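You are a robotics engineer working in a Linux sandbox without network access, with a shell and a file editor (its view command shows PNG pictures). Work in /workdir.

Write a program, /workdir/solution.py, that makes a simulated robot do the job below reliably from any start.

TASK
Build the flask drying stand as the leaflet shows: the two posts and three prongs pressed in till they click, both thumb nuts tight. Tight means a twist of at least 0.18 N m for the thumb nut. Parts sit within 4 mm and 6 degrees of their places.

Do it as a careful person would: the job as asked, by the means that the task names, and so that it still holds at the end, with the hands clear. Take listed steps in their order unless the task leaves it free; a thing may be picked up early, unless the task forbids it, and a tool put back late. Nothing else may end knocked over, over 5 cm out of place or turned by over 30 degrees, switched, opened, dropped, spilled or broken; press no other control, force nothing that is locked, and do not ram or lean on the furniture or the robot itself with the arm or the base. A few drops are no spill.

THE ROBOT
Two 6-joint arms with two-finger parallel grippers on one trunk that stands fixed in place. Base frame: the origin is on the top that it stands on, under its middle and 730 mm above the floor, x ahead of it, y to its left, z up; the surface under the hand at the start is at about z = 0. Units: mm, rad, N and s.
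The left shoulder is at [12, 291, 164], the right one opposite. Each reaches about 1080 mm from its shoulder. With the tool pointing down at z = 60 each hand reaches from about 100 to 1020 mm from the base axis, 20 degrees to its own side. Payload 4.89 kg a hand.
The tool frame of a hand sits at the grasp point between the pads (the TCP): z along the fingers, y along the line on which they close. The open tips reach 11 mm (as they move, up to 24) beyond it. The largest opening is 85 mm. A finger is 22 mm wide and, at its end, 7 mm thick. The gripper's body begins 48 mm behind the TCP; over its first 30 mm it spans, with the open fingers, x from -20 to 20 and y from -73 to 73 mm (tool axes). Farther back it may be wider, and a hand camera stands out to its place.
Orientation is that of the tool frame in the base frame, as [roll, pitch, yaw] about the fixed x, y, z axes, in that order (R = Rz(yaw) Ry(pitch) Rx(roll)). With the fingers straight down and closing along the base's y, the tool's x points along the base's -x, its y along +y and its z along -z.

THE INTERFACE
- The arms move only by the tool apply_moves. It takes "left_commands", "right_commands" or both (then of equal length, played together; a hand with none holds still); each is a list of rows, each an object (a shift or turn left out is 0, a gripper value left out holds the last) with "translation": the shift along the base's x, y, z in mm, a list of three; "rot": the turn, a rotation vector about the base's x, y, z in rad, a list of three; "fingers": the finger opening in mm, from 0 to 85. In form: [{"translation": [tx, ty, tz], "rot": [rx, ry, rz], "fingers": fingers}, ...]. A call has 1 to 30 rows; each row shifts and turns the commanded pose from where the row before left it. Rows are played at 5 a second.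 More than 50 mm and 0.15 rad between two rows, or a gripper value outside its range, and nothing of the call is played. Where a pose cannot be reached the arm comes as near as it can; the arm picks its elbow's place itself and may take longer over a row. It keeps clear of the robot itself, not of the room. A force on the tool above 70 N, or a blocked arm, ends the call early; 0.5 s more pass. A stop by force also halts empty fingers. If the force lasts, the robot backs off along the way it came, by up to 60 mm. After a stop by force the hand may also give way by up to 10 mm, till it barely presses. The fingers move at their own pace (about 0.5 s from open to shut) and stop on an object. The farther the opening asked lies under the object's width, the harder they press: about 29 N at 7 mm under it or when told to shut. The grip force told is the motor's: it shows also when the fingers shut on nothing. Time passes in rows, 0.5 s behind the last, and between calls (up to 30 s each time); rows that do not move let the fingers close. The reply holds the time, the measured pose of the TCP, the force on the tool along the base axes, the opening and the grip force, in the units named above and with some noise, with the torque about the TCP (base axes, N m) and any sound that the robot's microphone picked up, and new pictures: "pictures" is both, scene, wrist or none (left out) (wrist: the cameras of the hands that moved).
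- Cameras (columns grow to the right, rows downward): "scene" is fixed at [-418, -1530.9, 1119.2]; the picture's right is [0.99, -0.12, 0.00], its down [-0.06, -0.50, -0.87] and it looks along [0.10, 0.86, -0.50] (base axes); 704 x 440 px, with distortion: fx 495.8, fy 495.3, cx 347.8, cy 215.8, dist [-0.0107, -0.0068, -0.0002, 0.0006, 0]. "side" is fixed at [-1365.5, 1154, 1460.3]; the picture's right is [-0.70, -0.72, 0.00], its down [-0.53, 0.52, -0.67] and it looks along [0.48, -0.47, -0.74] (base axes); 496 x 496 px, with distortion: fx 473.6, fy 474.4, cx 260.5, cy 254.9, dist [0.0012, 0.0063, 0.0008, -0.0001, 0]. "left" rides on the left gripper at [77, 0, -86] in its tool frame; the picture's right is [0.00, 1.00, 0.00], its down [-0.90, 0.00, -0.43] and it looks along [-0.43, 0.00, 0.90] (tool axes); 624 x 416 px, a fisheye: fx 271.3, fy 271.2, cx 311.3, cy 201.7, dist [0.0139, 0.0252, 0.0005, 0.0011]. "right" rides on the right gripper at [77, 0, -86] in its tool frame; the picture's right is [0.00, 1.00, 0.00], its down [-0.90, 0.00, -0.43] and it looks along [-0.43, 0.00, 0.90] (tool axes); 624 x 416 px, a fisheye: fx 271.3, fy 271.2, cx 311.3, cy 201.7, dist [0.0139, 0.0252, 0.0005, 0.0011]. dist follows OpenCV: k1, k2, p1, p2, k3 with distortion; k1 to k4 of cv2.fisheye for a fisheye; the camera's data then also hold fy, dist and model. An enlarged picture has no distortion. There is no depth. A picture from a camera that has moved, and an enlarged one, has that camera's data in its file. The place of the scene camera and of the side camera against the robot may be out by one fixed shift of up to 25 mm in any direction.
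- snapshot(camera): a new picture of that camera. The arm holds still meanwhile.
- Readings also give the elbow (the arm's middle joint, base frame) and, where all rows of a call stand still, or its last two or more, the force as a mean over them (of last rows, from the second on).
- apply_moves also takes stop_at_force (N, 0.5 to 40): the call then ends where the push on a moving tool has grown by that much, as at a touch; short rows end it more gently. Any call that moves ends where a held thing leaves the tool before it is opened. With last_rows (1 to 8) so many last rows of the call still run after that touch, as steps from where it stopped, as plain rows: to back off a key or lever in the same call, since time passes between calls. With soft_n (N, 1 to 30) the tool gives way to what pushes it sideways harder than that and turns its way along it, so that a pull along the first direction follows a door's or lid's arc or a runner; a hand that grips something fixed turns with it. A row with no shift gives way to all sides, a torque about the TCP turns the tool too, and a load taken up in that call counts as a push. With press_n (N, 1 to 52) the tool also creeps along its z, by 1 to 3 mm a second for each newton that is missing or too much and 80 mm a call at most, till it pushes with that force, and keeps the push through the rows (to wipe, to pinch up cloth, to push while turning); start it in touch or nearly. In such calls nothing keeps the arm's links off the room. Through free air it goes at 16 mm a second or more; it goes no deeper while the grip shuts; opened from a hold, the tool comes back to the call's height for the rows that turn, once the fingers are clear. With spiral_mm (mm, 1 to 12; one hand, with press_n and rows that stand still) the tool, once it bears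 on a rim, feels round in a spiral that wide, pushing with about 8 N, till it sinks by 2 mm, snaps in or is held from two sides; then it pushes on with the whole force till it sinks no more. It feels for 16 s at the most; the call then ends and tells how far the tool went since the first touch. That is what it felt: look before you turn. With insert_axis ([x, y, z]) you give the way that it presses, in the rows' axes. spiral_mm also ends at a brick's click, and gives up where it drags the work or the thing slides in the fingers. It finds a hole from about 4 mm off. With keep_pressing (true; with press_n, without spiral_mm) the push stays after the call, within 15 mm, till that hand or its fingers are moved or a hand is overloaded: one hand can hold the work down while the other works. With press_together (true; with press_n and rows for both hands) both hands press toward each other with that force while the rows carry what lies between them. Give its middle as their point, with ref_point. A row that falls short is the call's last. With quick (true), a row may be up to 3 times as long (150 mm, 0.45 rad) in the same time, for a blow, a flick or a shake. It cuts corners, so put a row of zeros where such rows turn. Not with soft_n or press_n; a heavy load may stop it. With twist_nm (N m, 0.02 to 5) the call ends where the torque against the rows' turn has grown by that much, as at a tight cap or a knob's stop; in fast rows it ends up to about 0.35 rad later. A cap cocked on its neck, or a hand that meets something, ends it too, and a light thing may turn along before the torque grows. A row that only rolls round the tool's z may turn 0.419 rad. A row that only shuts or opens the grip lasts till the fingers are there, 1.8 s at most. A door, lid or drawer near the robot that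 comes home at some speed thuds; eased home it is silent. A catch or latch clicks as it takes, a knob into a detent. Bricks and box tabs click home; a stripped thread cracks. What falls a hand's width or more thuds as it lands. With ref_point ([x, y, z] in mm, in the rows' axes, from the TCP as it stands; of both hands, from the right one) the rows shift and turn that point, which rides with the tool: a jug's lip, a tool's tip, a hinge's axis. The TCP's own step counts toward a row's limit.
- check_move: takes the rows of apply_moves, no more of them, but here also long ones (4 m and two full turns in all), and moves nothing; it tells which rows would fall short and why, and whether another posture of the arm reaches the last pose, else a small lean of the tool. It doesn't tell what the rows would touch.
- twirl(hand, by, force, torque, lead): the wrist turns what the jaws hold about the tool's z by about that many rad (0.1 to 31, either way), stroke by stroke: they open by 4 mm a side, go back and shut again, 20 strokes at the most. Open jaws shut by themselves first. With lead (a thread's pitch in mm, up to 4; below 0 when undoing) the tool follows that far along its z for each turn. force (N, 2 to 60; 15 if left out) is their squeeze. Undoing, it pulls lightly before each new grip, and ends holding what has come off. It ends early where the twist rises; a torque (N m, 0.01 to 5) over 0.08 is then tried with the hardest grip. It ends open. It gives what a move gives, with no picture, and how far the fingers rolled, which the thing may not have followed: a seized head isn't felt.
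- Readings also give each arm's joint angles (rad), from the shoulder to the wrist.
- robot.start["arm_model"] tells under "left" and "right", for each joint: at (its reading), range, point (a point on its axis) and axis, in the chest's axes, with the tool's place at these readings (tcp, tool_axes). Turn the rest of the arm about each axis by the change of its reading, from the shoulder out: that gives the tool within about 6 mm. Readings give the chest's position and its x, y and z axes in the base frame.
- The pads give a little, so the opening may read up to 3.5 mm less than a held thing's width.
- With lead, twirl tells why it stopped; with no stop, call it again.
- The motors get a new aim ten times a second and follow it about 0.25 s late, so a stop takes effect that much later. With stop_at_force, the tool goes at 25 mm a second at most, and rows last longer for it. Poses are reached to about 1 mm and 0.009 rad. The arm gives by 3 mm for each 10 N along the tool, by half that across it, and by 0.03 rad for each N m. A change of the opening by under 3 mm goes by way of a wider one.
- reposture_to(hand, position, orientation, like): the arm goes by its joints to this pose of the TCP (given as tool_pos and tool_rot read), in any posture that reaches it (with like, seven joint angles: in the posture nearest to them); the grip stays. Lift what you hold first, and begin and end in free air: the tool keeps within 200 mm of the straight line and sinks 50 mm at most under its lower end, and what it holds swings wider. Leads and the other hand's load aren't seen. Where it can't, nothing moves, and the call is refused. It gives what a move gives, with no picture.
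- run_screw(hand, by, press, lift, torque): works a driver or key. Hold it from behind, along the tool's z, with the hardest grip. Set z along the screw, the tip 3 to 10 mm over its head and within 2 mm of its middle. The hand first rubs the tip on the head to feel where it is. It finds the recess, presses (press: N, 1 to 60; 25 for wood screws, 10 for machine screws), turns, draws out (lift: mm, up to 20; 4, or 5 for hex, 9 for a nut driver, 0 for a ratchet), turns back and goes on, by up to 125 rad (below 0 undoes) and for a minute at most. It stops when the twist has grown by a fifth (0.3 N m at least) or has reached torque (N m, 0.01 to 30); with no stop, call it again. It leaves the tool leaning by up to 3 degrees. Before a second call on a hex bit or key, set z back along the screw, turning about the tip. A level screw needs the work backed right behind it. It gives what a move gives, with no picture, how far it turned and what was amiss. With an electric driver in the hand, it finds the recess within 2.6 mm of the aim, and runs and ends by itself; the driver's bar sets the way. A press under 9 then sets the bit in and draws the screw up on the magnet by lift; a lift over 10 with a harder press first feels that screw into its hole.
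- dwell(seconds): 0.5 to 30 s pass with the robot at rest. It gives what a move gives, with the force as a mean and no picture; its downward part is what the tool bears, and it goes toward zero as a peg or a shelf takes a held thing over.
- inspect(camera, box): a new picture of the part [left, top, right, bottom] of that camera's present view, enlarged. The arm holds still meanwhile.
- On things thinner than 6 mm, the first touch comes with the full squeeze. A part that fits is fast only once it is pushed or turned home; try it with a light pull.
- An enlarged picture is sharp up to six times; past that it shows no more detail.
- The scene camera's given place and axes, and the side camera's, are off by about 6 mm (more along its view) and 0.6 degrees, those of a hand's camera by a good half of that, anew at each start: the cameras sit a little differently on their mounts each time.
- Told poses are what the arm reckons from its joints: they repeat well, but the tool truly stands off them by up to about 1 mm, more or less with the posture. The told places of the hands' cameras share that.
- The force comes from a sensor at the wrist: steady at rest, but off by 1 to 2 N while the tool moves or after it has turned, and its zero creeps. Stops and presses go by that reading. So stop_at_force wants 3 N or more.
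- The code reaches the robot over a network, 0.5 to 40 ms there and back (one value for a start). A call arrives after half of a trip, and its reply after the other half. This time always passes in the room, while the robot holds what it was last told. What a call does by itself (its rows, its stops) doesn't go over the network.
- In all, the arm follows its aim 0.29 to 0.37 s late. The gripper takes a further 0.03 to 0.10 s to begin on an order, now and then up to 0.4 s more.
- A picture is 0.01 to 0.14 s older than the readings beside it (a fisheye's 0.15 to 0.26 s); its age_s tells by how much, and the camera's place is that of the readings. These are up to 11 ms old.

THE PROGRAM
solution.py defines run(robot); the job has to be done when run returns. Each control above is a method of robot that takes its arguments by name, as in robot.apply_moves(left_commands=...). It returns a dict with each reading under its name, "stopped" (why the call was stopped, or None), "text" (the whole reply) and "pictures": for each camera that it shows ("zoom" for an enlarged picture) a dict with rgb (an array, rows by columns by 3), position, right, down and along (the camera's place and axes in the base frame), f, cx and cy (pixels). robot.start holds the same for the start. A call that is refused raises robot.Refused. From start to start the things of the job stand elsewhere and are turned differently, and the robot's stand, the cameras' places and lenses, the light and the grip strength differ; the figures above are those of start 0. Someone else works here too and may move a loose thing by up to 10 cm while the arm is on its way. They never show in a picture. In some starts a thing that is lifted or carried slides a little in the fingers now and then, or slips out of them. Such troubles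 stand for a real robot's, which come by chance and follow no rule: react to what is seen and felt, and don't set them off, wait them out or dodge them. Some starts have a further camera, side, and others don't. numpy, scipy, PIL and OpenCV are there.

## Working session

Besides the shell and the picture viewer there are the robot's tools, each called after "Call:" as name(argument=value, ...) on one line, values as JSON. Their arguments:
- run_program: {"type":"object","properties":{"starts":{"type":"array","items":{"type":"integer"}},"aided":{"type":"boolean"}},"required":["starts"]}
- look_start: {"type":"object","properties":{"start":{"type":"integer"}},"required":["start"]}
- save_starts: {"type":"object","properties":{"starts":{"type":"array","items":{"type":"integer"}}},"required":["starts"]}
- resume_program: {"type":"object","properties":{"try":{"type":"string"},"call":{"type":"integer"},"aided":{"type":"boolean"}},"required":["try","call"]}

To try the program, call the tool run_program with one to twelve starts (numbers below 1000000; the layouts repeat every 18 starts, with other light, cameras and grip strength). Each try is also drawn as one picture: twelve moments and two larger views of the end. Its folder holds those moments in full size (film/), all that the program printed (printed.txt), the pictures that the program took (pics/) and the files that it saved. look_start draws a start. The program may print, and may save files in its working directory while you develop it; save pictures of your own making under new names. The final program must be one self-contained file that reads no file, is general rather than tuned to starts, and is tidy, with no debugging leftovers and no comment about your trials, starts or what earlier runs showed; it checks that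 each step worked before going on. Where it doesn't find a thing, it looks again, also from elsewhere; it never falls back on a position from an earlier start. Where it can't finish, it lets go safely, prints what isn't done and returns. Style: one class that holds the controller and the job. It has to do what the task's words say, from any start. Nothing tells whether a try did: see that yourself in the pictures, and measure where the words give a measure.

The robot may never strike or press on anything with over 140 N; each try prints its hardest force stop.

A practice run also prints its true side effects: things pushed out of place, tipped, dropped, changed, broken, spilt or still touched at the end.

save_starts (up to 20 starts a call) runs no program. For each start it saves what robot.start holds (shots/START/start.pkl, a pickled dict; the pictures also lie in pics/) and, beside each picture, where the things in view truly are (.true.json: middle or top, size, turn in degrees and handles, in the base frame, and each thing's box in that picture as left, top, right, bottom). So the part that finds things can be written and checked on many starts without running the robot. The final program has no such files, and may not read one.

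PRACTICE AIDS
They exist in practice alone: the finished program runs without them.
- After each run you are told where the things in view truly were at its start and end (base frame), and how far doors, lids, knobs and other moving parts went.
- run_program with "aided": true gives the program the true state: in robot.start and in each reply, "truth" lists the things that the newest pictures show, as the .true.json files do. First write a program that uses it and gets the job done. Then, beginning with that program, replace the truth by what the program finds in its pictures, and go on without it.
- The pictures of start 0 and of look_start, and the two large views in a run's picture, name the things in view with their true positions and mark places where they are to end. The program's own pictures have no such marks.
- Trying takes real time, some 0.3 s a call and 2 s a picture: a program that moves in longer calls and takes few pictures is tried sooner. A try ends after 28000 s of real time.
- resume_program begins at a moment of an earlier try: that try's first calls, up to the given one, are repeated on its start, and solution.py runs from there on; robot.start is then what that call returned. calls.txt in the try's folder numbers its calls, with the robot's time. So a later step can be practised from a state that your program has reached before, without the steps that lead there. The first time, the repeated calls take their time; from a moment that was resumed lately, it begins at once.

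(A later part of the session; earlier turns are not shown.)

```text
    ~~~~~^^^^^^^^^^^^^^^^^^^^^^^^^^^^^^^^^^^^^^^^^^^^^^^^^^^^^^^^^^^^^^^^^^^^^^^^^^^^^^^^^^^^^^^^^^^^^^^^^^^^^^^^^^^^^^^^^^^^^^^^^^^^^^^^^^^^^^^^^^^^^^^^^^^^^^^^^^^^^^^^^^^^^^^^^^^^^^^^^^^^^^^^^^^^^^^^^^^^^^^^^^^^^^^^^^^^^^^^^^^^^^^^^^^^^^^^^^^^^^^^^^^^^^^^^^^^^^^^^^^^^^^^^^^^^^^^^^^^^^^^^^^^^^^^^^^^^^^^^^^^^^^^^^^^^^^^^^^^^^^^^^^^^^^^^^^^^^^^^^^^^^^^^^^^^^^^^^^^^^^^
  File "solution.py", line 1744, in say
    def say(s,*a): print(' '*s.depth+' '.join(str(x) for x in a),file=s.log,flush=True)
                   ~~~~~^^^^^^^^^^^^^^^^^^^^^^^^^^^^^^^^^^^^^^^^^^^^^^^^^^^^^^^^^^^^^^^
TypeError: Dropper.build.<locals>.<lambda>() got an unexpected keyword argument 'file'

During handling of the above exception, another exception occurred:

Traceback (most recent call last):
  File "solution.py", line 1802, in run
    except Exception: s.say(traceback.format_exc()); print(traceback.format_exc()[-600:])
                      ~~~~~^^^^^^^^^^^^^^^^^^^^^^^^
  File "solution.py", line 1744, in say
    def say(s,*a): print(' '*s.depth+' '.join(str(x) for x in a),file=s.log,flush=True)
                   ~~~~~^^^^^^^^^^^^^^^^^^^^^^^^^^^^^^^^^^^^^^^^^^^^^^^^^^^^^^^^^^^^^^^
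TypeError: Dropper.build.<locals>.<lambda>() got an unexpected keyword argument 'file'

start 69: the program crashed; ended at 1 s after 1 calls; force stops 0; side effects: none; picture: runs/021_start69/film.png
truly, at the start (base frame, mm): drying stand base middle [251.0, 156.0, 26.0], turned 127.0 degrees; draining grid middle [205.0, 520.0, 5.0], turned -159.0 degrees; slotted shelf middle [380.0, 499.0, 5.0], turned 93.0 degrees; brush cup middle [464.0, 149.0, 35.0], turned -55.0 degrees; flask prong middle [445.0, -176.0, 70.0], turned -90.0 degrees; flask prong middle [445.0, -226.0, 70.0], turned -90.0 degrees; flask prong middle [446.0, -276.0, 70.0], turned -90.0 degrees; square post middle [444.0, -76.0, 78.0], turned -90.0 degrees; thumb nut middle [212.0, -201.0, 9.0], turned -39.0 degrees; square post middle [445.0, -126.0, 78.0], turned -90.0 degrees; thumb nut middle [348.0, -220.0, 9.0], turned 100.0 degrees; drying stand leaflet middle [635.0, 165.0, 133.0], turned -89.0 degrees; bud vase middle [680.0, -330.0, 75.0], turned -90.0 degrees; peg holder middle [445.0, -176.0, 9.0], turned -90.0 degrees; paper napkins middle [670.0, 610.0, 66.0], turned -78.0 degrees
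truly, at the end (base frame, mm): drying stand base middle [251.0, 156.0, 26.0], turned 127.0 degrees; draining grid middle [205.0, 520.0, 5.0], turned -159.0 degrees; slotted shelf middle [380.0, 499.0, 5.0], turned 93.0 degrees; brush cup middle [464.0, 149.0, 35.0], turned -55.0 degrees; flask prong middle [445.0, -176.0, 70.0], turned -90.0 degrees; flask prong middle [445.0, -226.0, 70.0], turned -90.0 degrees; flask prong middle [446.0, -276.0, 70.0], turned -90.0 degrees; square post middle [444.0, -76.0, 78.0], turned -90.0 degrees; thumb nut middle [212.0, -201.0, 9.0], turned -39.0 degrees; square post middle [445.0, -126.0, 78.0], turned -90.0 degrees; thumb nut middle [348.0, -220.0, 9.0], turned 100.0 degrees; bud vase middle [680.0, -330.0, 75.0], turned -90.0 degrees; peg holder middle [445.0, -176.0, 9.0], turned -90.0 degrees; drying stand leaflet middle [635.0, 165.0, 133.0], turned -89.0 degrees
^^^^^^^^^^^^^^^^^^^^^^^^^^^^^^^^^^^^^^^^^^^^^^^^^^^^^^^^
  File "solution.py", line 896, in move
    return self.play(hand, straight(self.tool(hand), pose)[1:], **options)
           ~~~~~~~~~^^^^^^^^^^^^^^^^^^^^^^^^^^^^^^^^^^^^^^^^^^^^^^^^^^^^^^
  File "solution.py", line 888, in play
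    stopped = self.call('apply_moves', **{hand + '_commands': rows[first:first + 30]}, **options)['stopped']
              ~~~~~~~~~^^^^^^^^^^^^^^^^^^^^^^^^^^^^^^^^^^^^^^^^^^^^^^^^^^^^^^^^^^^^^^^^^^^^^^^^^^
  File "solution.py", line 1826, in call
    return super().call(control,**k)
           ~~~~~~~~~~~~^^^^^^^^^^^^^
  File "solution.py", line 1760, in call
    s.say('#%d'%s.n,'t%.0f'%r['t'],control if control!='apply_moves' else 'mv%d'%len(rows),h[0],o or '',r[h+'_tool_pos'],'F',r[h+'_ft_force'],'Tz',r[h+'_wrist_torque'][2],'g',r[h+'_finger_gap'],('STOP '+r['stopped'][:110]) if r['stopped'] else '',('HEARD '+r['heard']) if r.get('heard') else '',*[l[:150] for l in r['text'].split('\n') if 'since the first touch' in l])
    ~~~~~^^^^^^^^^^^^^^^^^^^^^^^^^^^^^^^^^^^^^^^^^^^^^^^^^^^^^^^^^^^^^^^^^^^^^^^^^^^^^^^^^^^^^^^^^^^^^^^^^^^^^^^^^^^^^^^^^^^^^^^^^^^^^^^^^^^^^^^^^^^^^^^^^^^^^^^^^^^^^^^^^^^^^^^^^^^^^^^^^^^^^^^^^^^^^^^^^^^^^^^^^^^^^^^^^^^^^^^^^^^^^^^^^^^^^^^^^^^^^^^^^^^^^^^^^^^^^^^^^^^^^^^^^^^^^^^^^^^^^^^^^^^^^^^^^^^^^^^^^^^^^^^^^^^^^^^^^^^^^^^^^^^^^^^^^^^^^^^^^^^^^^^^^^^^^^^^^^^^^^^^
  File "solution.py", line 1744, in say
    def say(s,*a): print(' '*s.depth+' '.join(str(x) for x in a),file=s.log,flush=True)
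                   ~~~~~^^^^^^^^^^^^^^^^^^^^^^^^^^^^^^^^^^^^^^^^^^^^^^^^^^^^^^^^^^^^^^^
TypeError: Dropper.build.<locals>.<lambda>() got an unexpected keyword argument 'file'

During handling of the above exception, another exception occurred:

Traceback (most recent call last):
  File "solution.py", line 1802, in run
    except Exception: s.say(traceback.format_exc()); print(traceback.format_exc()[-600:])
                      ~~~~~^^^^^^^^^^^^^^^^^^^^^^^^
  File "solution.py", line 1744, in say
    def say(s,*a): print(' '*s.depth+' '.join(str(x) for x in a),file=s.log,flush=True)
                   ~~~~~^^^^^^^^^^^^^^^^^^^^^^^^^^^^^^^^^^^^^^^^^^^^^^^^^^^^^^^^^^^^^^^
TypeError: Dropper.build.<locals>.<lambda>() got an unexpected keyword argument 'file'

start 70: the program crashed; ended at 1 s after 1 calls; force stops 0; side effects: none; picture: runs/021_start70/film.png
truly, at the start (base frame, mm): drying stand base middle [283.0, 16.0, 26.0], turned 18.0 degrees; draining grid middle [205.0, 238.0, 5.0], turned 144.0 degrees; slotted shelf middle [478.0, 291.0, 5.0], turned -115.0 degrees; brush cup middle [133.0, -149.0, 35.0], turned 8.0 degrees; flask prong middle [425.0, -358.0, 70.0], turned -84.0 degrees; flask prong middle [431.0, -408.0, 70.0], turned -84.0 degrees; flask prong middle [436.0, -458.0, 70.0], turned -84.0 degrees; square post middle [415.0, -259.0, 78.0], turned -84.0 degrees; thumb nut middle [433.0, -126.0, 9.0], turned 179.0 degrees; square post middle [420.0, -309.0, 78.0], turned -84.0 degrees; thumb nut middle [230.0, -162.0, 9.0], turned -5.0 degrees; drying stand leaflet middle [611.0, -94.0, 133.0], turned -93.0 degrees; bud vase middle [680.0, -530.0, 75.0], turned -90.0 degrees; peg holder middle [425.0, -358.0, 9.0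], turned -84.0 degrees
truly, at the end (base frame, mm): drying stand base middle [283.0, 16.0, 26.0], turned 18.0 degrees; draining grid middle [205.0, 238.0, 5.0], turned 144.0 degrees; slotted shelf middle [478.0, 291.0, 5.0], turned -115.0 degrees; brush cup middle [133.0, -149.0, 35.0], turned 8.0 degrees; flask prong middle [425.0, -358.0, 70.0], turned -84.0 degrees; flask prong middle [431.0, -408.0, 70.0], turned -84.0 degrees; flask prong middle [436.0, -458.0, 70.0], turned -84.0 degrees; square post middle [415.0, -259.0, 78.0], turned -84.0 degrees; thumb nut middle [433.0, -126.0, 9.0], turned 179.0 degrees; square post middle [420.0, -309.0, 78.0], turned -84.0 degrees; thumb nut middle [230.0, -162.0, 9.0], turned -5.0 degrees; bud vase middle [680.0, -530.0, 75.0], turned -90.0 degrees; drying stand leaflet middle [611.0, -94.0, 133.0], turned -93.0 degrees; peg holder middle [425.0, -358.0, 9.0], turned -84.0 degrees
^^^^^^^^^^^^^^^^^^^^^^^^^^^^^^^^^^^^^^^^^^^^^^^^^^^^^^^^
  File "solution.py", line 896, in move
    return self.play(hand, straight(self.tool(hand), pose)[1:], **options)
           ~~~~~~~~~^^^^^^^^^^^^^^^^^^^^^^^^^^^^^^^^^^^^^^^^^^^^^^^^^^^^^^
  File "solution.py", line 888, in play
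    stopped = self.call('apply_moves', **{hand + '_commands': rows[first:first + 30]}, **options)['stopped']
              ~~~~~~~~~^^^^^^^^^^^^^^^^^^^^^^^^^^^^^^^^^^^^^^^^^^^^^^^^^^^^^^^^^^^^^^^^^^^^^^^^^^
  File "solution.py", line 1826, in call
    return super().call(control,**k)
           ~~~~~~~~~~~~^^^^^^^^^^^^^
  File "solution.py", line 1760, in call
    s.say('#%d'%s.n,'t%.0f'%r['t'],control if control!='apply_moves' else 'mv%d'%len(rows),h[0],o or '',r[h+'_tool_pos'],'F',r[h+'_ft_force'],'Tz',r[h+'_wrist_torque'][2],'g',r[h+'_finger_gap'],('STOP '+r['stopped'][:110]) if r['stopped'] else '',('HEARD '+r['heard']) if r.get('heard') else '',*[l[:150] for l in r['text'].split('\n') if 'since the first touch' in l])
    ~~~~~^^^^^^^^^^^^^^^^^^^^^^^^^^^^^^^^^^^^^^^^^^^^^^^^^^^^^^^^^^^^^^^^^^^^^^^^^^^^^^^^^^^^^^^^^^^^^^^^^^^^^^^^^^^^^^^^^^^^^^^^^^^^^^^^^^^^^^^^^^^^^^^^^^^^^^^^^^^^^^^^^^^^^^^^^^^^^^^^^^^^^^^^^^^^^^^^^^^^^^^^^^^^^^^^^^^^^^^^^^^^^^^^^^^^^^^^^^^^^^^^^^^^^^^^^^^^^^^^^^^^^^^^^^^^^^^^^^^^^^^^^^^^^^^^^^^^^^^^^^^^^^^^^^^^^^^^^^^^^^^^^^^^^^^^^^^^^^^^^^^^^^^^^^^^^^^^^^^^^^^^
  File "solution.py", line 1744, in say
    def say(s,*a): print(' '*s.depth+' '.join(str(x) for x in a),file=s.log,flush=True)
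                   ~~~~~^^^^^^^^^^^^^^^^^^^^^^^^^^^^^^^^^^^^^^^^^^^^^^^^^^^^^^^^^^^^^^^
TypeError: Dropper.build.<locals>.<lambda>() got an unexpected keyword argument 'file'

During handling of the above exception, another exception occurred:

Traceback (most recent call last):
  File "solution.py", line 1802, in run
    except Exception: s.say(traceback.format_exc()); print(traceback.format_exc()[-600:])
                      ~~~~~^^^^^^^^^^^^^^^^^^^^^^^^
  File "solution.py", line 1744, in say
    def say(s,*a): print(' '*s.depth+' '.join(str(x) for x in a),file=s.log,flush=True)
                   ~~~~~^^^^^^^^^^^^^^^^^^^^^^^^^^^^^^^^^^^^^^^^^^^^^^^^^^^^^^^^^^^^^^^
TypeError: Dropper.build.<locals>.<lambda>() got an unexpected keyword argument 'file'

start 71: the program crashed; ended at 1 s after 1 calls; force stops 0; side effects: none; picture: runs/021_start71/film.png
truly, at the start (base frame, mm): drying stand base middle [306.0, 105.0, 26.0], turned 144.0 degrees; draining grid middle [269.0, 381.0, 5.0], turned 33.0 degrees; slotted shelf middle [530.0, 322.0, 5.0], turned 15.0 degrees; brush cup middle [304.0, -294.0, 35.0], turned -73.0 degrees; flask prong middle [452.0, -225.0, 70.0], turned -98.0 degrees; flask prong middle [445.0, -275.0, 70.0], turned -98.0 degrees; flask prong middle [438.0, -324.0, 70.0], turned -98.0 degrees; square post middle [465.0, -126.0, 78.0], turned -98.0 degrees; thumb nut middle [310.0, -83.0, 9.0], turned -94.0 degrees; square post middle [459.0, -176.0, 78.0], turned -98.0 degrees; thumb nut middle [281.0, -197.0, 9.0], turned 9.0 degrees; drying stand leaflet middle [634.0, 8.0, 133.0], turned -89.0 degrees; peg holder middle [452.0, -225.0, 9.0], turned -98.0 degrees; bud vase middle [680.0, -430.0, 75.0],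 turned -90.0 degrees
truly, at the end (base frame, mm): drying stand base middle [306.0, 105.0, 26.0], turned 144.0 degrees; draining grid middle [269.0, 381.0, 5.0], turned 33.0 degrees; slotted shelf middle [530.0, 322.0, 5.0], turned 15.0 degrees; brush cup middle [304.0, -294.0, 35.0], turned -73.0 degrees; flask prong middle [452.0, -225.0, 70.0], turned -98.0 degrees; flask prong middle [445.0, -275.0, 70.0], turned -98.0 degrees; flask prong middle [438.0, -324.0, 70.0], turned -98.0 degrees; square post middle [465.0, -126.0, 78.0], turned -98.0 degrees; thumb nut middle [310.0, -83.0, 9.0], turned -94.0 degrees; square post middle [459.0, -176.0, 78.0], turned -98.0 degrees; thumb nut middle [281.0, -197.0, 9.0], turned 9.0 degrees; peg holder middle [452.0, -225.0, 9.0], turned -98.0 degrees; bud vase middle [680.0, -430.0, 75.0], turned -90.0 degrees; drying stand leaflet middle [634.0, 8.0, 133.0], turned -89.0 degrees
^^^^^^^^^^^^^^^^^^^^^^^^^^^^^^^^^^^^^^^^^^^^^^^^^^^^^^^^
  File "solution.py", line 896, in move
    return self.play(hand, straight(self.tool(hand), pose)[1:], **options)
           ~~~~~~~~~^^^^^^^^^^^^^^^^^^^^^^^^^^^^^^^^^^^^^^^^^^^^^^^^^^^^^^
  File "solution.py", line 888, in play
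    stopped = self.call('apply_moves', **{hand + '_commands': rows[first:first + 30]}, **options)['stopped']
              ~~~~~~~~~^^^^^^^^^^^^^^^^^^^^^^^^^^^^^^^^^^^^^^^^^^^^^^^^^^^^^^^^^^^^^^^^^^^^^^^^^^
  File "solution.py", line 1826, in call
    return super().call(control,**k)
           ~~~~~~~~~~~~^^^^^^^^^^^^^
  File "solution.py", line 1760, in call
    s.say('#%d'%s.n,'t%.0f'%r['t'],control if control!='apply_moves' else 'mv%d'%len(rows),h[0],o or '',r[h+'_tool_pos'],'F',r[h+'_ft_force'],'Tz',r[h+'_wrist_torque'][2],'g',r[h+'_finger_gap'],('STOP '+r['stopped'][:110]) if r['stopped'] else '',('HEARD '+r['heard']) if r.get('heard') else '',*[l[:150] for l in r['text'].split('\n') if 'since the first touch' in l])
    ~~~~~^^^^^^^^^^^^^^^^^^^^^^^^^^^^^^^^^^^^^^^^^^^^^^^^^^^^^^^^^^^^^^^^^^^^^^^^^^^^^^^^^^^^^^^^^^^^^^^^^^^^^^^^^^^^^^^^^^^^^^^^^^^^^^^^^^^^^^^^^^^^^^^^^^^^^^^^^^^^^^^^^^^^^^^^^^^^^^^^^^^^^^^^^^^^^^^^^^^^^^^^^^^^^^^^^^^^^^^^^^^^^^^^^^^^^^^^^^^^^^^^^^^^^^^^^^^^^^^^^^^^^^^^^^^^^^^^^^^^^^^^^^^^^^^^^^^^^^^^^^^^^^^^^^^^^^^^^^^^^^^^^^^^^^^^^^^^^^^^^^^^^^^^^^^^^^^^^^^^^^^^
  File "solution.py", line 1744, in say
    def say(s,*a): print(' '*s.depth+' '.join(str(x) for x in a),file=s.log,flush=True)
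                   ~~~~~^^^^^^^^^^^^^^^^^^^^^^^^^^^^^^^^^^^^^^^^^^^^^^^^^^^^^^^^^^^^^^^
TypeError: Dropper.build.<locals>.<lambda>() got an unexpected keyword argument 'file'

During handling of the above exception, another exception occurred:

Traceback (most recent call last):
  File "solution.py", line 1802, in run
    except Exception: s.say(traceback.format_exc()); print(traceback.format_exc()[-600:])
                      ~~~~~^^^^^^^^^^^^^^^^^^^^^^^^
  File "solution.py", line 1744, in say
    def say(s,*a): print(' '*s.depth+' '.join(str(x) for x in a),file=s.log,flush=True)
                   ~~~~~^^^^^^^^^^^^^^^^^^^^^^^^^^^^^^^^^^^^^^^^^^^^^^^^^^^^^^^^^^^^^^^
TypeError: Dropper.build.<locals>.<lambda>() got an unexpected keyword argument 'file'

start 72: the program crashed; ended at 1 s after 1 calls; force stops 0; side effects: none; picture: runs/021_start72/film.png
truly, at the start (base frame, mm): drying stand base middle [350.0, 52.0, 26.0], turned -82.0 degrees; draining grid middle [181.0, 263.0, 5.0], turned -87.0 degrees; slotted shelf middle [514.0, 389.0, 5.0], turned -123.0 degrees; brush cup middle [263.0, -163.0, 35.0], turned -110.0 degrees; flask prong middle [401.0, -283.0, 70.0], turned -77.0 degrees; flask prong middle [412.0, -332.0, 70.0], turned -77.0 degrees; flask prong middle [423.0, -381.0, 70.0], turned -77.0 degrees; square post middle [378.0, -186.0, 78.0], turned -77.0 degrees; thumb nut middle [289.0, -237.0, 9.0], turned -122.0 degrees; square post middle [389.0, -235.0, 78.0], turned -77.0 degrees; thumb nut middle [561.0, -334.0, 9.0], turned 146.0 degrees; drying stand leaflet middle [625.0, -36.0, 133.0], turned -90.0 degrees; bud vase middle [680.0, -430.0, 75.0], turned -90.0 degrees; peg holder middle [401.0, -283.0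, 9.0], turned -77.0 degrees
truly, at the end (base frame, mm): drying stand base middle [350.0, 52.0, 26.0], turned -82.0 degrees; draining grid middle [181.0, 263.0, 5.0], turned -87.0 degrees; slotted shelf middle [514.0, 389.0, 5.0], turned -123.0 degrees; brush cup middle [263.0, -163.0, 35.0], turned -110.0 degrees; flask prong middle [401.0, -283.0, 70.0], turned -77.0 degrees; flask prong middle [412.0, -332.0, 70.0], turned -77.0 degrees; flask prong middle [423.0, -381.0, 70.0], turned -77.0 degrees; square post middle [378.0, -186.0, 78.0], turned -77.0 degrees; thumb nut middle [289.0, -237.0, 9.0], turned -122.0 degrees; square post middle [389.0, -235.0, 78.0], turned -77.0 degrees; thumb nut middle [561.0, -334.0, 9.0], turned 146.0 degrees; bud vase middle [680.0, -430.0, 75.0], turned -90.0 degrees; drying stand leaflet middle [625.0, -36.0, 133.0], turned -90.0 degrees; peg holder middle [401.0, -283.0, 9.0], turned -77.0 degrees
^^^^^^^^^^^^^^^^^^^^^^^^^^^^^^^^^^^^^^^^^^^^^^^^^^^^^^^^
  File "solution.py", line 896, in move
    return self.play(hand, straight(self.tool(hand), pose)[1:], **options)
           ~~~~~~~~~^^^^^^^^^^^^^^^^^^^^^^^^^^^^^^^^^^^^^^^^^^^^^^^^^^^^^^
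  File "solution.py", line 888, in play
    stopped = self.call('apply_moves', **{hand + '_commands': rows[first:first + 30]}, **options)['stopped']
              ~~~~~~~~~^^^^^^^^^^^^^^^^^^^^^^^^^^^^^^^^^^^^^^^^^^^^^^^^^^^^^^^^^^^^^^^^^^^^^^^^^^
  File "solution.py", line 1826, in call
    return super().call(control,**k)
           ~~~~~~~~~~~~^^^^^^^^^^^^^
  File "solution.py", line 1760, in call
    s.say('#%d'%s.n,'t%.0f'%r['t'],control if control!='apply_moves' else 'mv%d'%len(rows),h[0],o or '',r[h+'_tool_pos'],'F',r[h+'_ft_force'],'Tz',r[h+'_wrist_torque'][2],'g',r[h+'_finger_gap'],('STOP '+r['stopped'][:110]) if r['stopped'] else '',('HEARD '+r['heard']) if r.get('heard') else '',*[l[:150] for l in r['text'].split('\n') if 'since the first touch' in l])
    ~~~~~^^^^^^^^^^^^^^^^^^^^^^^^^^^^^^^^^^^^^^^^^^^^^^^^^^^^^^^^^^^^^^^^^^^^^^^^^^^^^^^^^^^^^^^^^^^^^^^^^^^^^^^^^^^^^^^^^^^^^^^^^^^^^^^^^^^^^^^^^^^^^^^^^^^^^^^^^^^^^^^^^^^^^^^^^^^^^^^^^^^^^^^^^^^^^^^^^^^^^^^^^^^^^^^^^^^^^^^^^^^^^^^^^^^^^^^^^^^^^^^^^^^^^^^^^^^^^^^^^^^^^^^^^^^^^^^^^^^^^^^^^^^^^^^^^^^^^^^^^^^^^^^^^^^^^^^^^^^^^^^^^^^^^^^^^^^^^^^^^^^^^^^^^^^^^^^^^^^^^^^^
  File "solution.py", line 1744, in say
    def say(s,*a): print(' '*s.depth+' '.join(str(x) for x in a),file=s.log,flush=True)
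                   ~~~~~^^^^^^^^^^^^^^^^^^^^^^^^^^^^^^^^^^^^^^^^^^^^^^^^^^^^^^^^^^^^^^^
TypeError: Dropper.build.<locals>.<lambda>() got an unexpected keyword argument 'file'

During handling of the above exception, another exception occurred:

Traceback (most recent call last):
  File "solution.py", line 1802, in run
    except Exception: s.say(traceback.format_exc()); print(traceback.format_exc()[-600:])
                      ~~~~~^^^^^^^^^^^^^^^^^^^^^^^^
  File "solution.py", line 1744, in say
    def say(s,*a): print(' '*s.depth+' '.join(str(x) for x in a),file=s.log,flush=True)
                   ~~~~~^^^^^^^^^^^^^^^^^^^^^^^^^^^^^^^^^^^^^^^^^^^^^^^^^^^^^^^^^^^^^^^
TypeError: Dropper.build.<locals>.<lambda>() got an unexpected keyword argument 'file'

start 73: the program crashed; ended at 1 s after 1 calls; force stops 0; side effects: none; picture: runs/021_start73/film.png
truly, at the start (base frame, mm): drying stand base middle [353.0, 95.0, 26.0], turned -95.0 degrees; draining grid middle [132.0, 229.0, 5.0], turned -97.0 degrees; slotted shelf middle [419.0, 437.0, 5.0], turned 49.0 degrees; brush cup middle [356.0, -412.0, 35.0], turned 150.0 degrees; flask prong middle [447.0, -221.0, 70.0], turned -76.0 degrees; flask prong middle [460.0, -270.0, 70.0], turned -76.0 degrees; flask prong middle [472.0, -318.0, 70.0], turned -76.0 degrees; square post middle [423.0, -124.0, 78.0], turned -76.0 degrees; thumb nut middle [165.0, -242.0, 9.0], turned 44.0 degrees; square post middle [435.0, -173.0, 78.0], turned -76.0 degrees; thumb nut middle [243.0, -107.0, 9.0], turned -88.0 degrees; drying stand leaflet middle [637.0, -6.0, 133.0], turned -89.0 degrees; peg holder middle [447.0, -221.0, 9.0], turned -76.0 degrees; bud vase middle [680.0, -430.0, 75.0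], turned -90.0 degrees
truly, at the end (base frame, mm): drying stand base middle [353.0, 95.0, 26.0], turned -95.0 degrees; draining grid middle [132.0, 229.0, 5.0], turned -97.0 degrees; slotted shelf middle [419.0, 437.0, 5.0], turned 49.0 degrees; brush cup middle [356.0, -412.0, 35.0], turned 150.0 degrees; flask prong middle [447.0, -221.0, 70.0], turned -76.0 degrees; flask prong middle [460.0, -270.0, 70.0], turned -76.0 degrees; flask prong middle [472.0, -318.0, 70.0], turned -76.0 degrees; square post middle [423.0, -124.0, 78.0], turned -76.0 degrees; thumb nut middle [165.0, -242.0, 9.0], turned 44.0 degrees; square post middle [435.0, -173.0, 78.0], turned -76.0 degrees; thumb nut middle [243.0, -107.0, 9.0], turned -88.0 degrees; peg holder middle [447.0, -221.0, 9.0], turned -76.0 degrees; drying stand leaflet middle [637.0, -6.0, 133.0], turned -89.0 degrees; bud vase middle [680.0, -430.0, 75.0], turned -90.0 degrees
^^^^^^^^^^^^^^^^^^^^^^^^^^^^^^^^^^^^^^^^^^^^^^^^^^^^^^^^
  File "solution.py", line 896, in move
    return self.play(hand, straight(self.tool(hand), pose)[1:], **options)
           ~~~~~~~~~^^^^^^^^^^^^^^^^^^^^^^^^^^^^^^^^^^^^^^^^^^^^^^^^^^^^^^
  File "solution.py", line 888, in play
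    stopped = self.call('apply_moves', **{hand + '_commands': rows[first:first + 30]}, **options)['stopped']
              ~~~~~~~~~^^^^^^^^^^^^^^^^^^^^^^^^^^^^^^^^^^^^^^^^^^^^^^^^^^^^^^^^^^^^^^^^^^^^^^^^^^
  File "solution.py", line 1826, in call
    return super().call(control,**k)
           ~~~~~~~~~~~~^^^^^^^^^^^^^
  File "solution.py", line 1760, in call
    s.say('#%d'%s.n,'t%.0f'%r['t'],control if control!='apply_moves' else 'mv%d'%len(rows),h[0],o or '',r[h+'_tool_pos'],'F',r[h+'_ft_force'],'Tz',r[h+'_wrist_torque'][2],'g',r[h+'_finger_gap'],('STOP '+r['stopped'][:110]) if r['stopped'] else '',('HEARD '+r['heard']) if r.get('heard') else '',*[l[:150] for l in r['text'].split('\n') if 'since the first touch' in l])
    ~~~~~^^^^^^^^^^^^^^^^^^^^^^^^^^^^^^^^^^^^^^^^^^^^^^^^^^^^^^^^^^^^^^^^^^^^^^^^^^^^^^^^^^^^^^^^^^^^^^^^^^^^^^^^^^^^^^^^^^^^^^^^^^^^^^^^^^^^^^^^^^^^^^^^^^^^^^^^^^^^^^^^^^^^^^^^^^^^^^^^^^^^^^^^^^^^^^^^^^^^^^^^^^^^^^^^^^^^^^^^^^^^^^^^^^^^^^^^^^^^^^^^^^^^^^^^^^^^^^^^^^^^^^^^^^^^^^^^^^^^^^^^^^^^^^^^^^^^^^^^^^^^^^^^^^^^^^^^^^^^^^^^^^^^^^^^^^^^^^^^^^^^^^^^^^^^^^^^^^^^^^^^
  File "solution.py", line 1744, in say
    def say(s,*a): print(' '*s.depth+' '.join(str(x) for x in a),file=s.log,flush=True)
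                   ~~~~~^^^^^^^^^^^^^^^^^^^^^^^^^^^^^^^^^^^^^^^^^^^^^^^^^^^^^^^^^^^^^^^
TypeError: Dropper.build.<locals>.<lambda>() got an unexpected keyword argument 'file'

During handling of the above exception, another exception occurred:

Traceback (most recent call last):
  File "solution.py", line 1802, in run
    except Exception: s.say(traceback.format_exc()); print(traceback.format_exc()[-600:])
                      ~~~~~^^^^^^^^^^^^^^^^^^^^^^^^
  File "solution.py", line 1744, in say
    def say(s,*a): print(' '*s.depth+' '.join(str(x) for x in a),file=s.log,flush=True)
                   ~~~~~^^^^^^^^^^^^^^^^^^^^^^^^^^^^^^^^^^^^^^^^^^^^^^^^^^^^^^^^^^^^^^^
TypeError: Dropper.build.<locals>.<lambda>() got an unexpected keyword argument 'file'

start 74: the program crashed; ended at 1 s after 1 calls; force stops 0; side effects: none; picture: runs/021_start74/film.png
truly, at the start (base frame, mm): drying stand base middle [279.0, -29.0, 26.0], turned -68.0 degrees; draining grid middle [103.0, 235.0, 5.0], turned 98.0 degrees; slotted shelf middle [366.0, 257.0, 5.0], turned -103.0 degrees; brush cup middle [63.0, -189.0, 35.0], turned 87.0 degrees; flask prong middle [257.0, -352.0, 70.0], turned -97.0 degrees; flask prong middle [250.0, -402.0, 70.0], turned -97.0 degrees; flask prong middle [244.0, -451.0, 70.0], turned -97.0 degrees; square post middle [269.0, -253.0, 78.0], turned -97.0 degrees; thumb nut middle [85.0, 31.0, 9.0], turned -146.0 degrees; square post middle [263.0, -302.0, 78.0], turned -97.0 degrees; thumb nut middle [410.0, -270.0, 9.0], turned -18.0 degrees; drying stand leaflet middle [550.0, -32.0, 133.0], turned -91.0 degrees; bud vase middle [580.0, -530.0, 75.0], turned -90.0 degrees; peg holder middle [257.0, -352.0, 9.0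], turned -97.0 degrees
truly, at the end (base frame, mm): drying stand base middle [279.0, -29.0, 26.0], turned -68.0 degrees; draining grid middle [103.0, 235.0, 5.0], turned 98.0 degrees; slotted shelf middle [366.0, 257.0, 5.0], turned -103.0 degrees; brush cup middle [63.0, -189.0, 35.0], turned 87.0 degrees; flask prong middle [257.0, -352.0, 70.0], turned -97.0 degrees; flask prong middle [250.0, -402.0, 70.0], turned -97.0 degrees; flask prong middle [244.0, -451.0, 70.0], turned -97.0 degrees; square post middle [269.0, -253.0, 78.0], turned -97.0 degrees; thumb nut middle [85.0, 31.0, 9.0], turned -146.0 degrees; square post middle [263.0, -302.0, 78.0], turned -97.0 degrees; thumb nut middle [410.0, -270.0, 9.0], turned -18.0 degrees; drying stand leaflet middle [550.0, -32.0, 133.0], turned -91.0 degrees; bud vase middle [580.0, -530.0, 75.0], turned -90.0 degrees; peg holder middle [257.0, -352.0, 9.0], turned -97.0 degrees
^^^^^^^^^^^^^^^^^^^^^^^^^^^^^^^^^^^^^^^^^^^^^^^^^^^^^^^^
  File "solution.py", line 896, in move
    return self.play(hand, straight(self.tool(hand), pose)[1:], **options)
           ~~~~~~~~~^^^^^^^^^^^^^^^^^^^^^^^^^^^^^^^^^^^^^^^^^^^^^^^^^^^^^^
  File "solution.py", line 888, in play
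    stopped = self.call('apply_moves', **{hand + '_commands': rows[first:first + 30]}, **options)['stopped']
              ~~~~~~~~~^^^^^^^^^^^^^^^^^^^^^^^^^^^^^^^^^^^^^^^^^^^^^^^^^^^^^^^^^^^^^^^^^^^^^^^^^^
  File "solution.py", line 1826, in call
    return super().call(control,**k)
           ~~~~~~~~~~~~^^^^^^^^^^^^^
  File "solution.py", line 1760, in call
    s.say('#%d'%s.n,'t%.0f'%r['t'],control if control!='apply_moves' else 'mv%d'%len(rows),h[0],o or '',r[h+'_tool_pos'],'F',r[h+'_ft_force'],'Tz',r[h+'_wrist_torque'][2],'g',r[h+'_finger_gap'],('STOP '+r['stopped'][:110]) if r['stopped'] else '',('HEARD '+r['heard']) if r.get('heard') else '',*[l[:150] for l in r['text'].split('\n') if 'since the first touch' in l])
    ~~~~~^^^^^^^^^^^^^^^^^^^^^^^^^^^^^^^^^^^^^^^^^^^^^^^^^^^^^^^^^^^^^^^^^^^^^^^^^^^^^^^^^^^^^^^^^^^^^^^^^^^^^^^^^^^^^^^^^^^^^^^^^^^^^^^^^^^^^^^^^^^^^^^^^^^^^^^^^^^^^^^^^^^^^^^^^^^^^^^^^^^^^^^^^^^^^^^^^^^^^^^^^^^^^^^^^^^^^^^^^^^^^^^^^^^^^^^^^^^^^^^^^^^^^^^^^^^^^^^^^^^^^^^^^^^^^^^^^^^^^^^^^^^^^^^^^^^^^^^^^^^^^^^^^^^^^^^^^^^^^^^^^^^^^^^^^^^^^^^^^^^^^^^^^^^^^^^^^^^^^^^^
  File "solution.py", line 1744, in say
    def say(s,*a): print(' '*s.depth+' '.join(str(x) for x in a),file=s.log,flush=True)
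                   ~~~~~^^^^^^^^^^^^^^^^^^^^^^^^^^^^^^^^^^^^^^^^^^^^^^^^^^^^^^^^^^^^^^^
TypeError: Dropper.build.<locals>.<lambda>() got an unexpected keyword argument 'file'

During handling of the above exception, another exception occurred:

Traceback (most recent call last):
  File "solution.py", line 1802, in run
    except Exception: s.say(traceback.format_exc()); print(traceback.format_exc()[-600:])
                      ~~~~~^^^^^^^^^^^^^^^^^^^^^^^^
  File "solution.py", line 1744, in say
    def say(s,*a): print(' '*s.depth+' '.join(str(x) for x in a),file=s.log,flush=True)
                   ~~~~~^^^^^^^^^^^^^^^^^^^^^^^^^^^^^^^^^^^^^^^^^^^^^^^^^^^^^^^^^^^^^^^
TypeError: Dropper.build.<locals>.<lambda>() got an unexpected keyword argument 'file'

start 75: the program crashed; ended at 1 s after 1 calls; force stops 0; side effects: none; picture: runs/021_start75/film.png
truly, at the start (base frame, mm): drying stand base middle [169.0, 81.0, 26.0], turned -96.0 degrees; draining grid middle [253.0, 349.0, 5.0], turned 14.0 degrees; slotted shelf middle [352.0, 119.0, 5.0], turned 68.0 degrees; brush cup middle [435.0, -50.0, 35.0], turned 14.0 degrees; flask prong middle [472.0, -255.0, 70.0], turned -93.0 degrees; flask prong middle [469.0, -305.0, 70.0], turned -93.0 degrees; flask prong middle [466.0, -355.0, 70.0], turned -93.0 degrees; square post middle [477.0, -155.0, 78.0], turned -93.0 degrees; thumb nut middle [484.0, 135.0, 9.0], turned -121.0 degrees; square post middle [475.0, -205.0, 78.0], turned -93.0 degrees; thumb nut middle [263.0, -186.0, 9.0], turned -94.0 degrees; drying stand leaflet middle [644.0, 79.0, 133.0], turned -91.0 degrees; peg holder middle [472.0, -255.0, 9.0], turned -93.0 degrees; bud vase middle [680.0, -430.0, 75.0],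 turned -90.0 degrees
truly, at the end (base frame, mm): drying stand base middle [169.0, 81.0, 26.0], turned -96.0 degrees; draining grid middle [253.0, 349.0, 5.0], turned 14.0 degrees; slotted shelf middle [352.0, 119.0, 5.0], turned 68.0 degrees; brush cup middle [435.0, -50.0, 35.0], turned 14.0 degrees; flask prong middle [472.0, -255.0, 70.0], turned -93.0 degrees; flask prong middle [469.0, -305.0, 70.0], turned -93.0 degrees; flask prong middle [466.0, -355.0, 70.0], turned -93.0 degrees; square post middle [477.0, -155.0, 78.0], turned -93.0 degrees; thumb nut middle [484.0, 135.0, 9.0], turned -121.0 degrees; square post middle [475.0, -205.0, 78.0], turned -93.0 degrees; thumb nut middle [263.0, -186.0, 9.0], turned -94.0 degrees; peg holder middle [472.0, -255.0, 9.0], turned -93.0 degrees; bud vase middle [680.0, -430.0, 75.0], turned -90.0 degrees; drying stand leaflet middle [644.0, 79.0, 133.0], turned -91.0 degrees
^^^^^^^^^^^^^^^^^^^^^^^^^^^^^^^^^^^^^^^^^^^^^^^^^^^^^^^^
  File "solution.py", line 896, in move
    return self.play(hand, straight(self.tool(hand), pose)[1:], **options)
           ~~~~~~~~~^^^^^^^^^^^^^^^^^^^^^^^^^^^^^^^^^^^^^^^^^^^^^^^^^^^^^^
  File "solution.py", line 888, in play
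    stopped = self.call('apply_moves', **{hand + '_commands': rows[first:first + 30]}, **options)['stopped']
              ~~~~~~~~~^^^^^^^^^^^^^^^^^^^^^^^^^^^^^^^^^^^^^^^^^^^^^^^^^^^^^^^^^^^^^^^^^^^^^^^^^^
  File "solution.py", line 1826, in call
    return super().call(control,**k)
           ~~~~~~~~~~~~^^^^^^^^^^^^^
  File "solution.py", line 1760, in call
    s.say('#%d'%s.n,'t%.0f'%r['t'],control if control!='apply_moves' else 'mv%d'%len(rows),h[0],o or '',r[h+'_tool_pos'],'F',r[h+'_ft_force'],'Tz',r[h+'_wrist_torque'][2],'g',r[h+'_finger_gap'],('STOP '+r['stopped'][:110]) if r['stopped'] else '',('HEARD '+r['heard']) if r.get('heard') else '',*[l[:150] for l in r['text'].split('\n') if 'since the first touch' in l])
    ~~~~~^^^^^^^^^^^^^^^^^^^^^^^^^^^^^^^^^^^^^^^^^^^^^^^^^^^^^^^^^^^^^^^^^^^^^^^^^^^^^^^^^^^^^^^^^^^^^^^^^^^^^^^^^^^^^^^^^^^^^^^^^^^^^^^^^^^^^^^^^^^^^^^^^^^^^^^^^^^^^^^^^^^^^^^^^^^^^^^^^^^^^^^^^^^^^^^^^^^^^^^^^^^^^^^^^^^^^^^^^^^^^^^^^^^^^^^^^^^^^^^^^^^^^^^^^^^^^^^^^^^^^^^^^^^^^^^^^^^^^^^^^^^^^^^^^^^^^^^^^^^^^^^^^^^^^^^^^^^^^^^^^^^^^^^^^^^^^^^^^^^^^^^^^^^^^^^^^^^^^^^^
  File "solution.py", line 1744, in say
    def say(s,*a): print(' '*s.depth+' '.join(str(x) for x in a),file=s.log,flush=True)
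                   ~~~~~^^^^^^^^^^^^^^^^^^^^^^^^^^^^^^^^^^^^^^^^^^^^^^^^^^^^^^^^^^^^^^^
TypeError: Dropper.build.<locals>.<lambda>() got an unexpected keyword argument 'file'

During handling of the above exception, another exception occurred:

Traceback (most recent call last):
  File "solution.py", line 1802, in run
    except Exception: s.say(traceback.format_exc()); print(traceback.format_exc()[-600:])
                      ~~~~~^^^^^^^^^^^^^^^^^^^^^^^^
  File "solution.py", line 1744, in say
    def say(s,*a): print(' '*s.depth+' '.join(str(x) for x in a),file=s.log,flush=True)
                   ~~~~~^^^^^^^^^^^^^^^^^^^^^^^^^^^^^^^^^^^^^^^^^^^^^^^^^^^^^^^^^^^^^^^
TypeError: Dropper.build.<locals>.<lambda>() got an unexpected keyword argument 'file'

start 76: the program crashed; ended at 1 s after 1 calls; force stops 0; side effects: none; picture: runs/021_start76/film.png
truly, at the start (base frame, mm): drying stand base middle [229.0, 46.0, 26.0], turned 76.0 degrees; draining grid middle [142.0, 299.0, 5.0], turned 165.0 degrees; slotted shelf middle [446.0, 430.0, 5.0], turned 30.0 degrees; brush cup middle [161.0, -304.0, 35.0], turned -153.0 degrees; flask prong middle [432.0, -266.0, 70.0], turned -75.0 degrees; flask prong middle [445.0, -314.0, 70.0], turned -75.0 degrees; flask prong middle [458.0, -362.0, 70.0], turned -75.0 degrees; square post middle [405.0, -169.0, 78.0], turned -75.0 degrees; thumb nut middle [358.0, -479.0, 9.0], turned 1.0 degrees; square post middle [418.0, -217.0, 78.0], turned -75.0 degrees; thumb nut middle [399.0, -58.0, 9.0], turned -161.0 degrees; drying stand leaflet middle [623.0, 79.0, 133.0], turned -86.0 degrees; bud vase middle [680.0, -430.0, 75.0], turned -90.0 degrees; peg holder middle [432.0, -266.0, 9.0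], turned -75.0 degrees
truly, at the end (base frame, mm): drying stand base middle [229.0, 46.0, 26.0], turned 76.0 degrees; draining grid middle [142.0, 299.0, 5.0], turned 165.0 degrees; slotted shelf middle [446.0, 430.0, 5.0], turned 30.0 degrees; brush cup middle [161.0, -304.0, 35.0], turned -153.0 degrees; flask prong middle [432.0, -266.0, 70.0], turned -75.0 degrees; flask prong middle [445.0, -314.0, 70.0], turned -75.0 degrees; flask prong middle [458.0, -362.0, 70.0], turned -75.0 degrees; square post middle [405.0, -169.0, 78.0], turned -75.0 degrees; thumb nut middle [358.0, -479.0, 9.0], turned 1.0 degrees; square post middle [418.0, -217.0, 78.0], turned -75.0 degrees; thumb nut middle [399.0, -58.0, 9.0], turned -161.0 degrees; bud vase middle [680.0, -430.0, 75.0], turned -90.0 degrees; peg holder middle [432.0, -266.0, 9.0], turned -75.0 degrees; drying stand leaflet middle [623.0, 79.0, 133.0], turned -86.0 degrees
^^^^^^^^^^^^^^^^^^^^^^^^^^^^^^^^^^^^^^^^^^^^^^^^^^^^^^^^
  File "solution.py", line 896, in move
    return self.play(hand, straight(self.tool(hand), pose)[1:], **options)
           ~~~~~~~~~^^^^^^^^^^^^^^^^^^^^^^^^^^^^^^^^^^^^^^^^^^^^^^^^^^^^^^
  File "solution.py", line 888, in play
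    stopped = self.call('apply_moves', **{hand + '_commands': rows[first:first + 30]}, **options)['stopped']
              ~~~~~~~~~^^^^^^^^^^^^^^^^^^^^^^^^^^^^^^^^^^^^^^^^^^^^^^^^^^^^^^^^^^^^^^^^^^^^^^^^^^
  File "solution.py", line 1826, in call
    return super().call(control,**k)
           ~~~~~~~~~~~~^^^^^^^^^^^^^
  File "solution.py", line 1760, in call
    s.say('#%d'%s.n,'t%.0f'%r['t'],control if control!='apply_moves' else 'mv%d'%len(rows),h[0],o or '',r[h+'_tool_pos'],'F',r[h+'_ft_force'],'Tz',r[h+'_wrist_torque'][2],'g',r[h+'_finger_gap'],('STOP '+r['stopped'][:110]) if r['stopped'] else '',('HEARD '+r['heard']) if r.get('heard') else '',*[l[:150] for l in r['text'].split('\n') if 'since the first touch' in l])
    ~~~~~^^^^^^^^^^^^^^^^^^^^^^^^^^^^^^^^^^^^^^^^^^^^^^^^^^^^^^^^^^^^^^^^^^^^^^^^^^^^^^^^^^^^^^^^^^^^^^^^^^^^^^^^^^^^^^^^^^^^^^^^^^^^^^^^^^^^^^^^^^^^^^^^^^^^^^^^^^^^^^^^^^^^^^^^^^^^^^^^^^^^^^^^^^^^^^^^^^^^^^^^^^^^^^^^^^^^^^^^^^^^^^^^^^^^^^^^^^^^^^^^^^^^^^^^^^^^^^^^^^^^^^^^^^^^^^^^^^^^^^^^^^^^^^^^^^^^^^^^^^^^^^^^^^^^^^^^^^^^^^^^^^^^^^^^^^^^^^^^^^^^^^^^^^^^^^^^^^^^^^^^
  File "solution.py", line 1744, in say
    def say(s,*a): print(' '*s.depth+' '.join(str(x) for x in a),file=s.log,flush=True)
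                   ~~~~~^^^^^^^^^^^^^^^^^^^^^^^^^^^^^^^^^^^^^^^^^^^^^^^^^^^^^^^^^^^^^^^
TypeError: Dropper.build.<locals>.<lambda>() got an unexpected keyword argument 'file'

During handling of the above exception, another exception occurred:

Traceback (most recent call last):
  File "solution.py", line 1802, in run
    except Exception: s.say(traceback.format_exc()); print(traceback.format_exc()[-600:])
                      ~~~~~^^^^^^^^^^^^^^^^^^^^^^^^
  File "solution.py", line 1744, in say
    def say(s,*a): print(' '*s.depth+' '.join(str(x) for x in a),file=s.log,flush=True)
                   ~~~~~^^^^^^^^^^^^^^^^^^^^^^^^^^^^^^^^^^^^^^^^^^^^^^^^^^^^^^^^^^^^^^^
TypeError: Dropper.build.<locals>.<lambda>() got an unexpected keyword argument 'file'

start 77: the program crashed; ended at 1 s after 1 calls; force stops 0; side effects: none; picture: runs/021_start77/film.png
truly, at the start (base frame, mm): drying stand base middle [265.0, 63.0, 26.0], turned -71.0 degrees; draining grid middle [74.0, 247.0, 5.0], turned -103.0 degrees; slotted shelf middle [334.0, 449.0, 5.0], turned 143.0 degrees; brush cup middle [448.0, -329.0, 35.0], turned 97.0 degrees; flask prong middle [323.0, -235.0, 70.0], turned -91.0 degrees; flask prong middle [323.0, -285.0, 70.0], turned -91.0 degrees; flask prong middle [322.0, -335.0, 70.0], turned -91.0 degrees; square post middle [324.0, -135.0, 78.0], turned -91.0 degrees; thumb nut middle [105.0, 113.0, 9.0], turned -155.0 degrees; square post middle [324.0, -185.0, 78.0], turned -91.0 degrees; thumb nut middle [106.0, -70.0, 9.0], turned -77.0 degrees; drying stand leaflet middle [503.0, 97.0, 133.0], turned -90.0 degrees; bud vase middle [580.0, -430.0, 75.0], turned -90.0 degrees; paper napkins middle [570.0, 510.0, 66.0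], turned -78.0 degrees; napkin holder middle [570.0, 510.0, 47.0], turned -78.0 degrees
truly, at the end (base frame, mm): drying stand base middle [265.0, 63.0, 26.0], turned -71.0 degrees; draining grid middle [74.0, 247.0, 5.0], turned -103.0 degrees; slotted shelf middle [334.0, 449.0, 5.0], turned 143.0 degrees; brush cup middle [448.0, -329.0, 35.0], turned 97.0 degrees; flask prong middle [323.0, -235.0, 70.0], turned -91.0 degrees; flask prong middle [323.0, -285.0, 70.0], turned -91.0 degrees; flask prong middle [322.0, -335.0, 70.0], turned -91.0 degrees; square post middle [324.0, -135.0, 78.0], turned -91.0 degrees; thumb nut middle [105.0, 113.0, 9.0], turned -155.0 degrees; square post middle [324.0, -185.0, 78.0], turned -91.0 degrees; thumb nut middle [106.0, -70.0, 9.0], turned -77.0 degrees; bud vase middle [580.0, -430.0, 75.0], turned -90.0 degrees; drying stand leaflet middle [503.0, 97.0, 133.0], turned -90.0 degrees
^^^^^^^^^^^^^^^^^^^^^^^^^^^^^^^^^^^^^^^^^^^^^^^^^^^^^^^^
  File "solution.py", line 896, in move
    return self.play(hand, straight(self.tool(hand), pose)[1:], **options)
           ~~~~~~~~~^^^^^^^^^^^^^^^^^^^^^^^^^^^^^^^^^^^^^^^^^^^^^^^^^^^^^^
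  File "solution.py", line 888, in play
    stopped = self.call('apply_moves', **{hand + '_commands': rows[first:first + 30]}, **options)['stopped']
              ~~~~~~~~~^^^^^^^^^^^^^^^^^^^^^^^^^^^^^^^^^^^^^^^^^^^^^^^^^^^^^^^^^^^^^^^^^^^^^^^^^^
  File "solution.py", line 1826, in call
    return super().call(control,**k)
           ~~~~~~~~~~~~^^^^^^^^^^^^^
  File "solution.py", line 1760, in call
    s.say('#%d'%s.n,'t%.0f'%r['t'],control if control!='apply_moves' else 'mv%d'%len(rows),h[0],o or '',r[h+'_tool_pos'],'F',r[h+'_ft_force'],'Tz',r[h+'_wrist_torque'][2],'g',r[h+'_finger_gap'],('STOP '+r['stopped'][:110]) if r['stopped'] else '',('HEARD '+r['heard']) if r.get('heard') else '',*[l[:150] for l in r['text'].split('\n') if 'since the first touch' in l])
    ~~~~~^^^^^^^^^^^^^^^^^^^^^^^^^^^^^^^^^^^^^^^^^^^^^^^^^^^^^^^^^^^^^^^^^^^^^^^^^^^^^^^^^^^^^^^^^^^^^^^^^^^^^^^^^^^^^^^^^^^^^^^^^^^^^^^^^^^^^^^^^^^^^^^^^^^^^^^^^^^^^^^^^^^^^^^^^^^^^^^^^^^^^^^^^^^^^^^^^^^^^^^^^^^^^^^^^^^^^^^^^^^^^^^^^^^^^^^^^^^^^^^^^^^^^^^^^^^^^^^^^^^^^^^^^^^^^^^^^^^^^^^^^^^^^^^^^^^^^^^^^^^^^^^^^^^^^^^^^^^^^^^^^^^^^^^^^^^^^^^^^^^^^^^^^^^^^^^^^^^^^^^^
  File "solution.py", line 1744, in say
    def say(s,*a): print(' '*s.depth+' '.join(str(x) for x in a),file=s.log,flush=True)
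                   ~~~~~^^^^^^^^^^^^^^^^^^^^^^^^^^^^^^^^^^^^^^^^^^^^^^^^^^^^^^^^^^^^^^^
TypeError: Dropper.build.<locals>.<lambda>() got an unexpected keyword argument 'file'

During handling of the above exception, another exception occurred:

Traceback (most recent call last):
  File "solution.py", line 1802, in run
    except Exception: s.say(traceback.format_exc()); print(traceback.format_exc()[-600:])
                      ~~~~~^^^^^^^^^^^^^^^^^^^^^^^^
  File "solution.py", line 1744, in say
    def say(s,*a): print(' '*s.depth+' '.join(str(x) for x in a),file=s.log,flush=True)
                   ~~~~~^^^^^^^^^^^^^^^^^^^^^^^^^^^^^^^^^^^^^^^^^^^^^^^^^^^^^^^^^^^^^^^
TypeError: Dropper.build.<locals>.<lambda>() got an unexpected keyword argument 'file'
```

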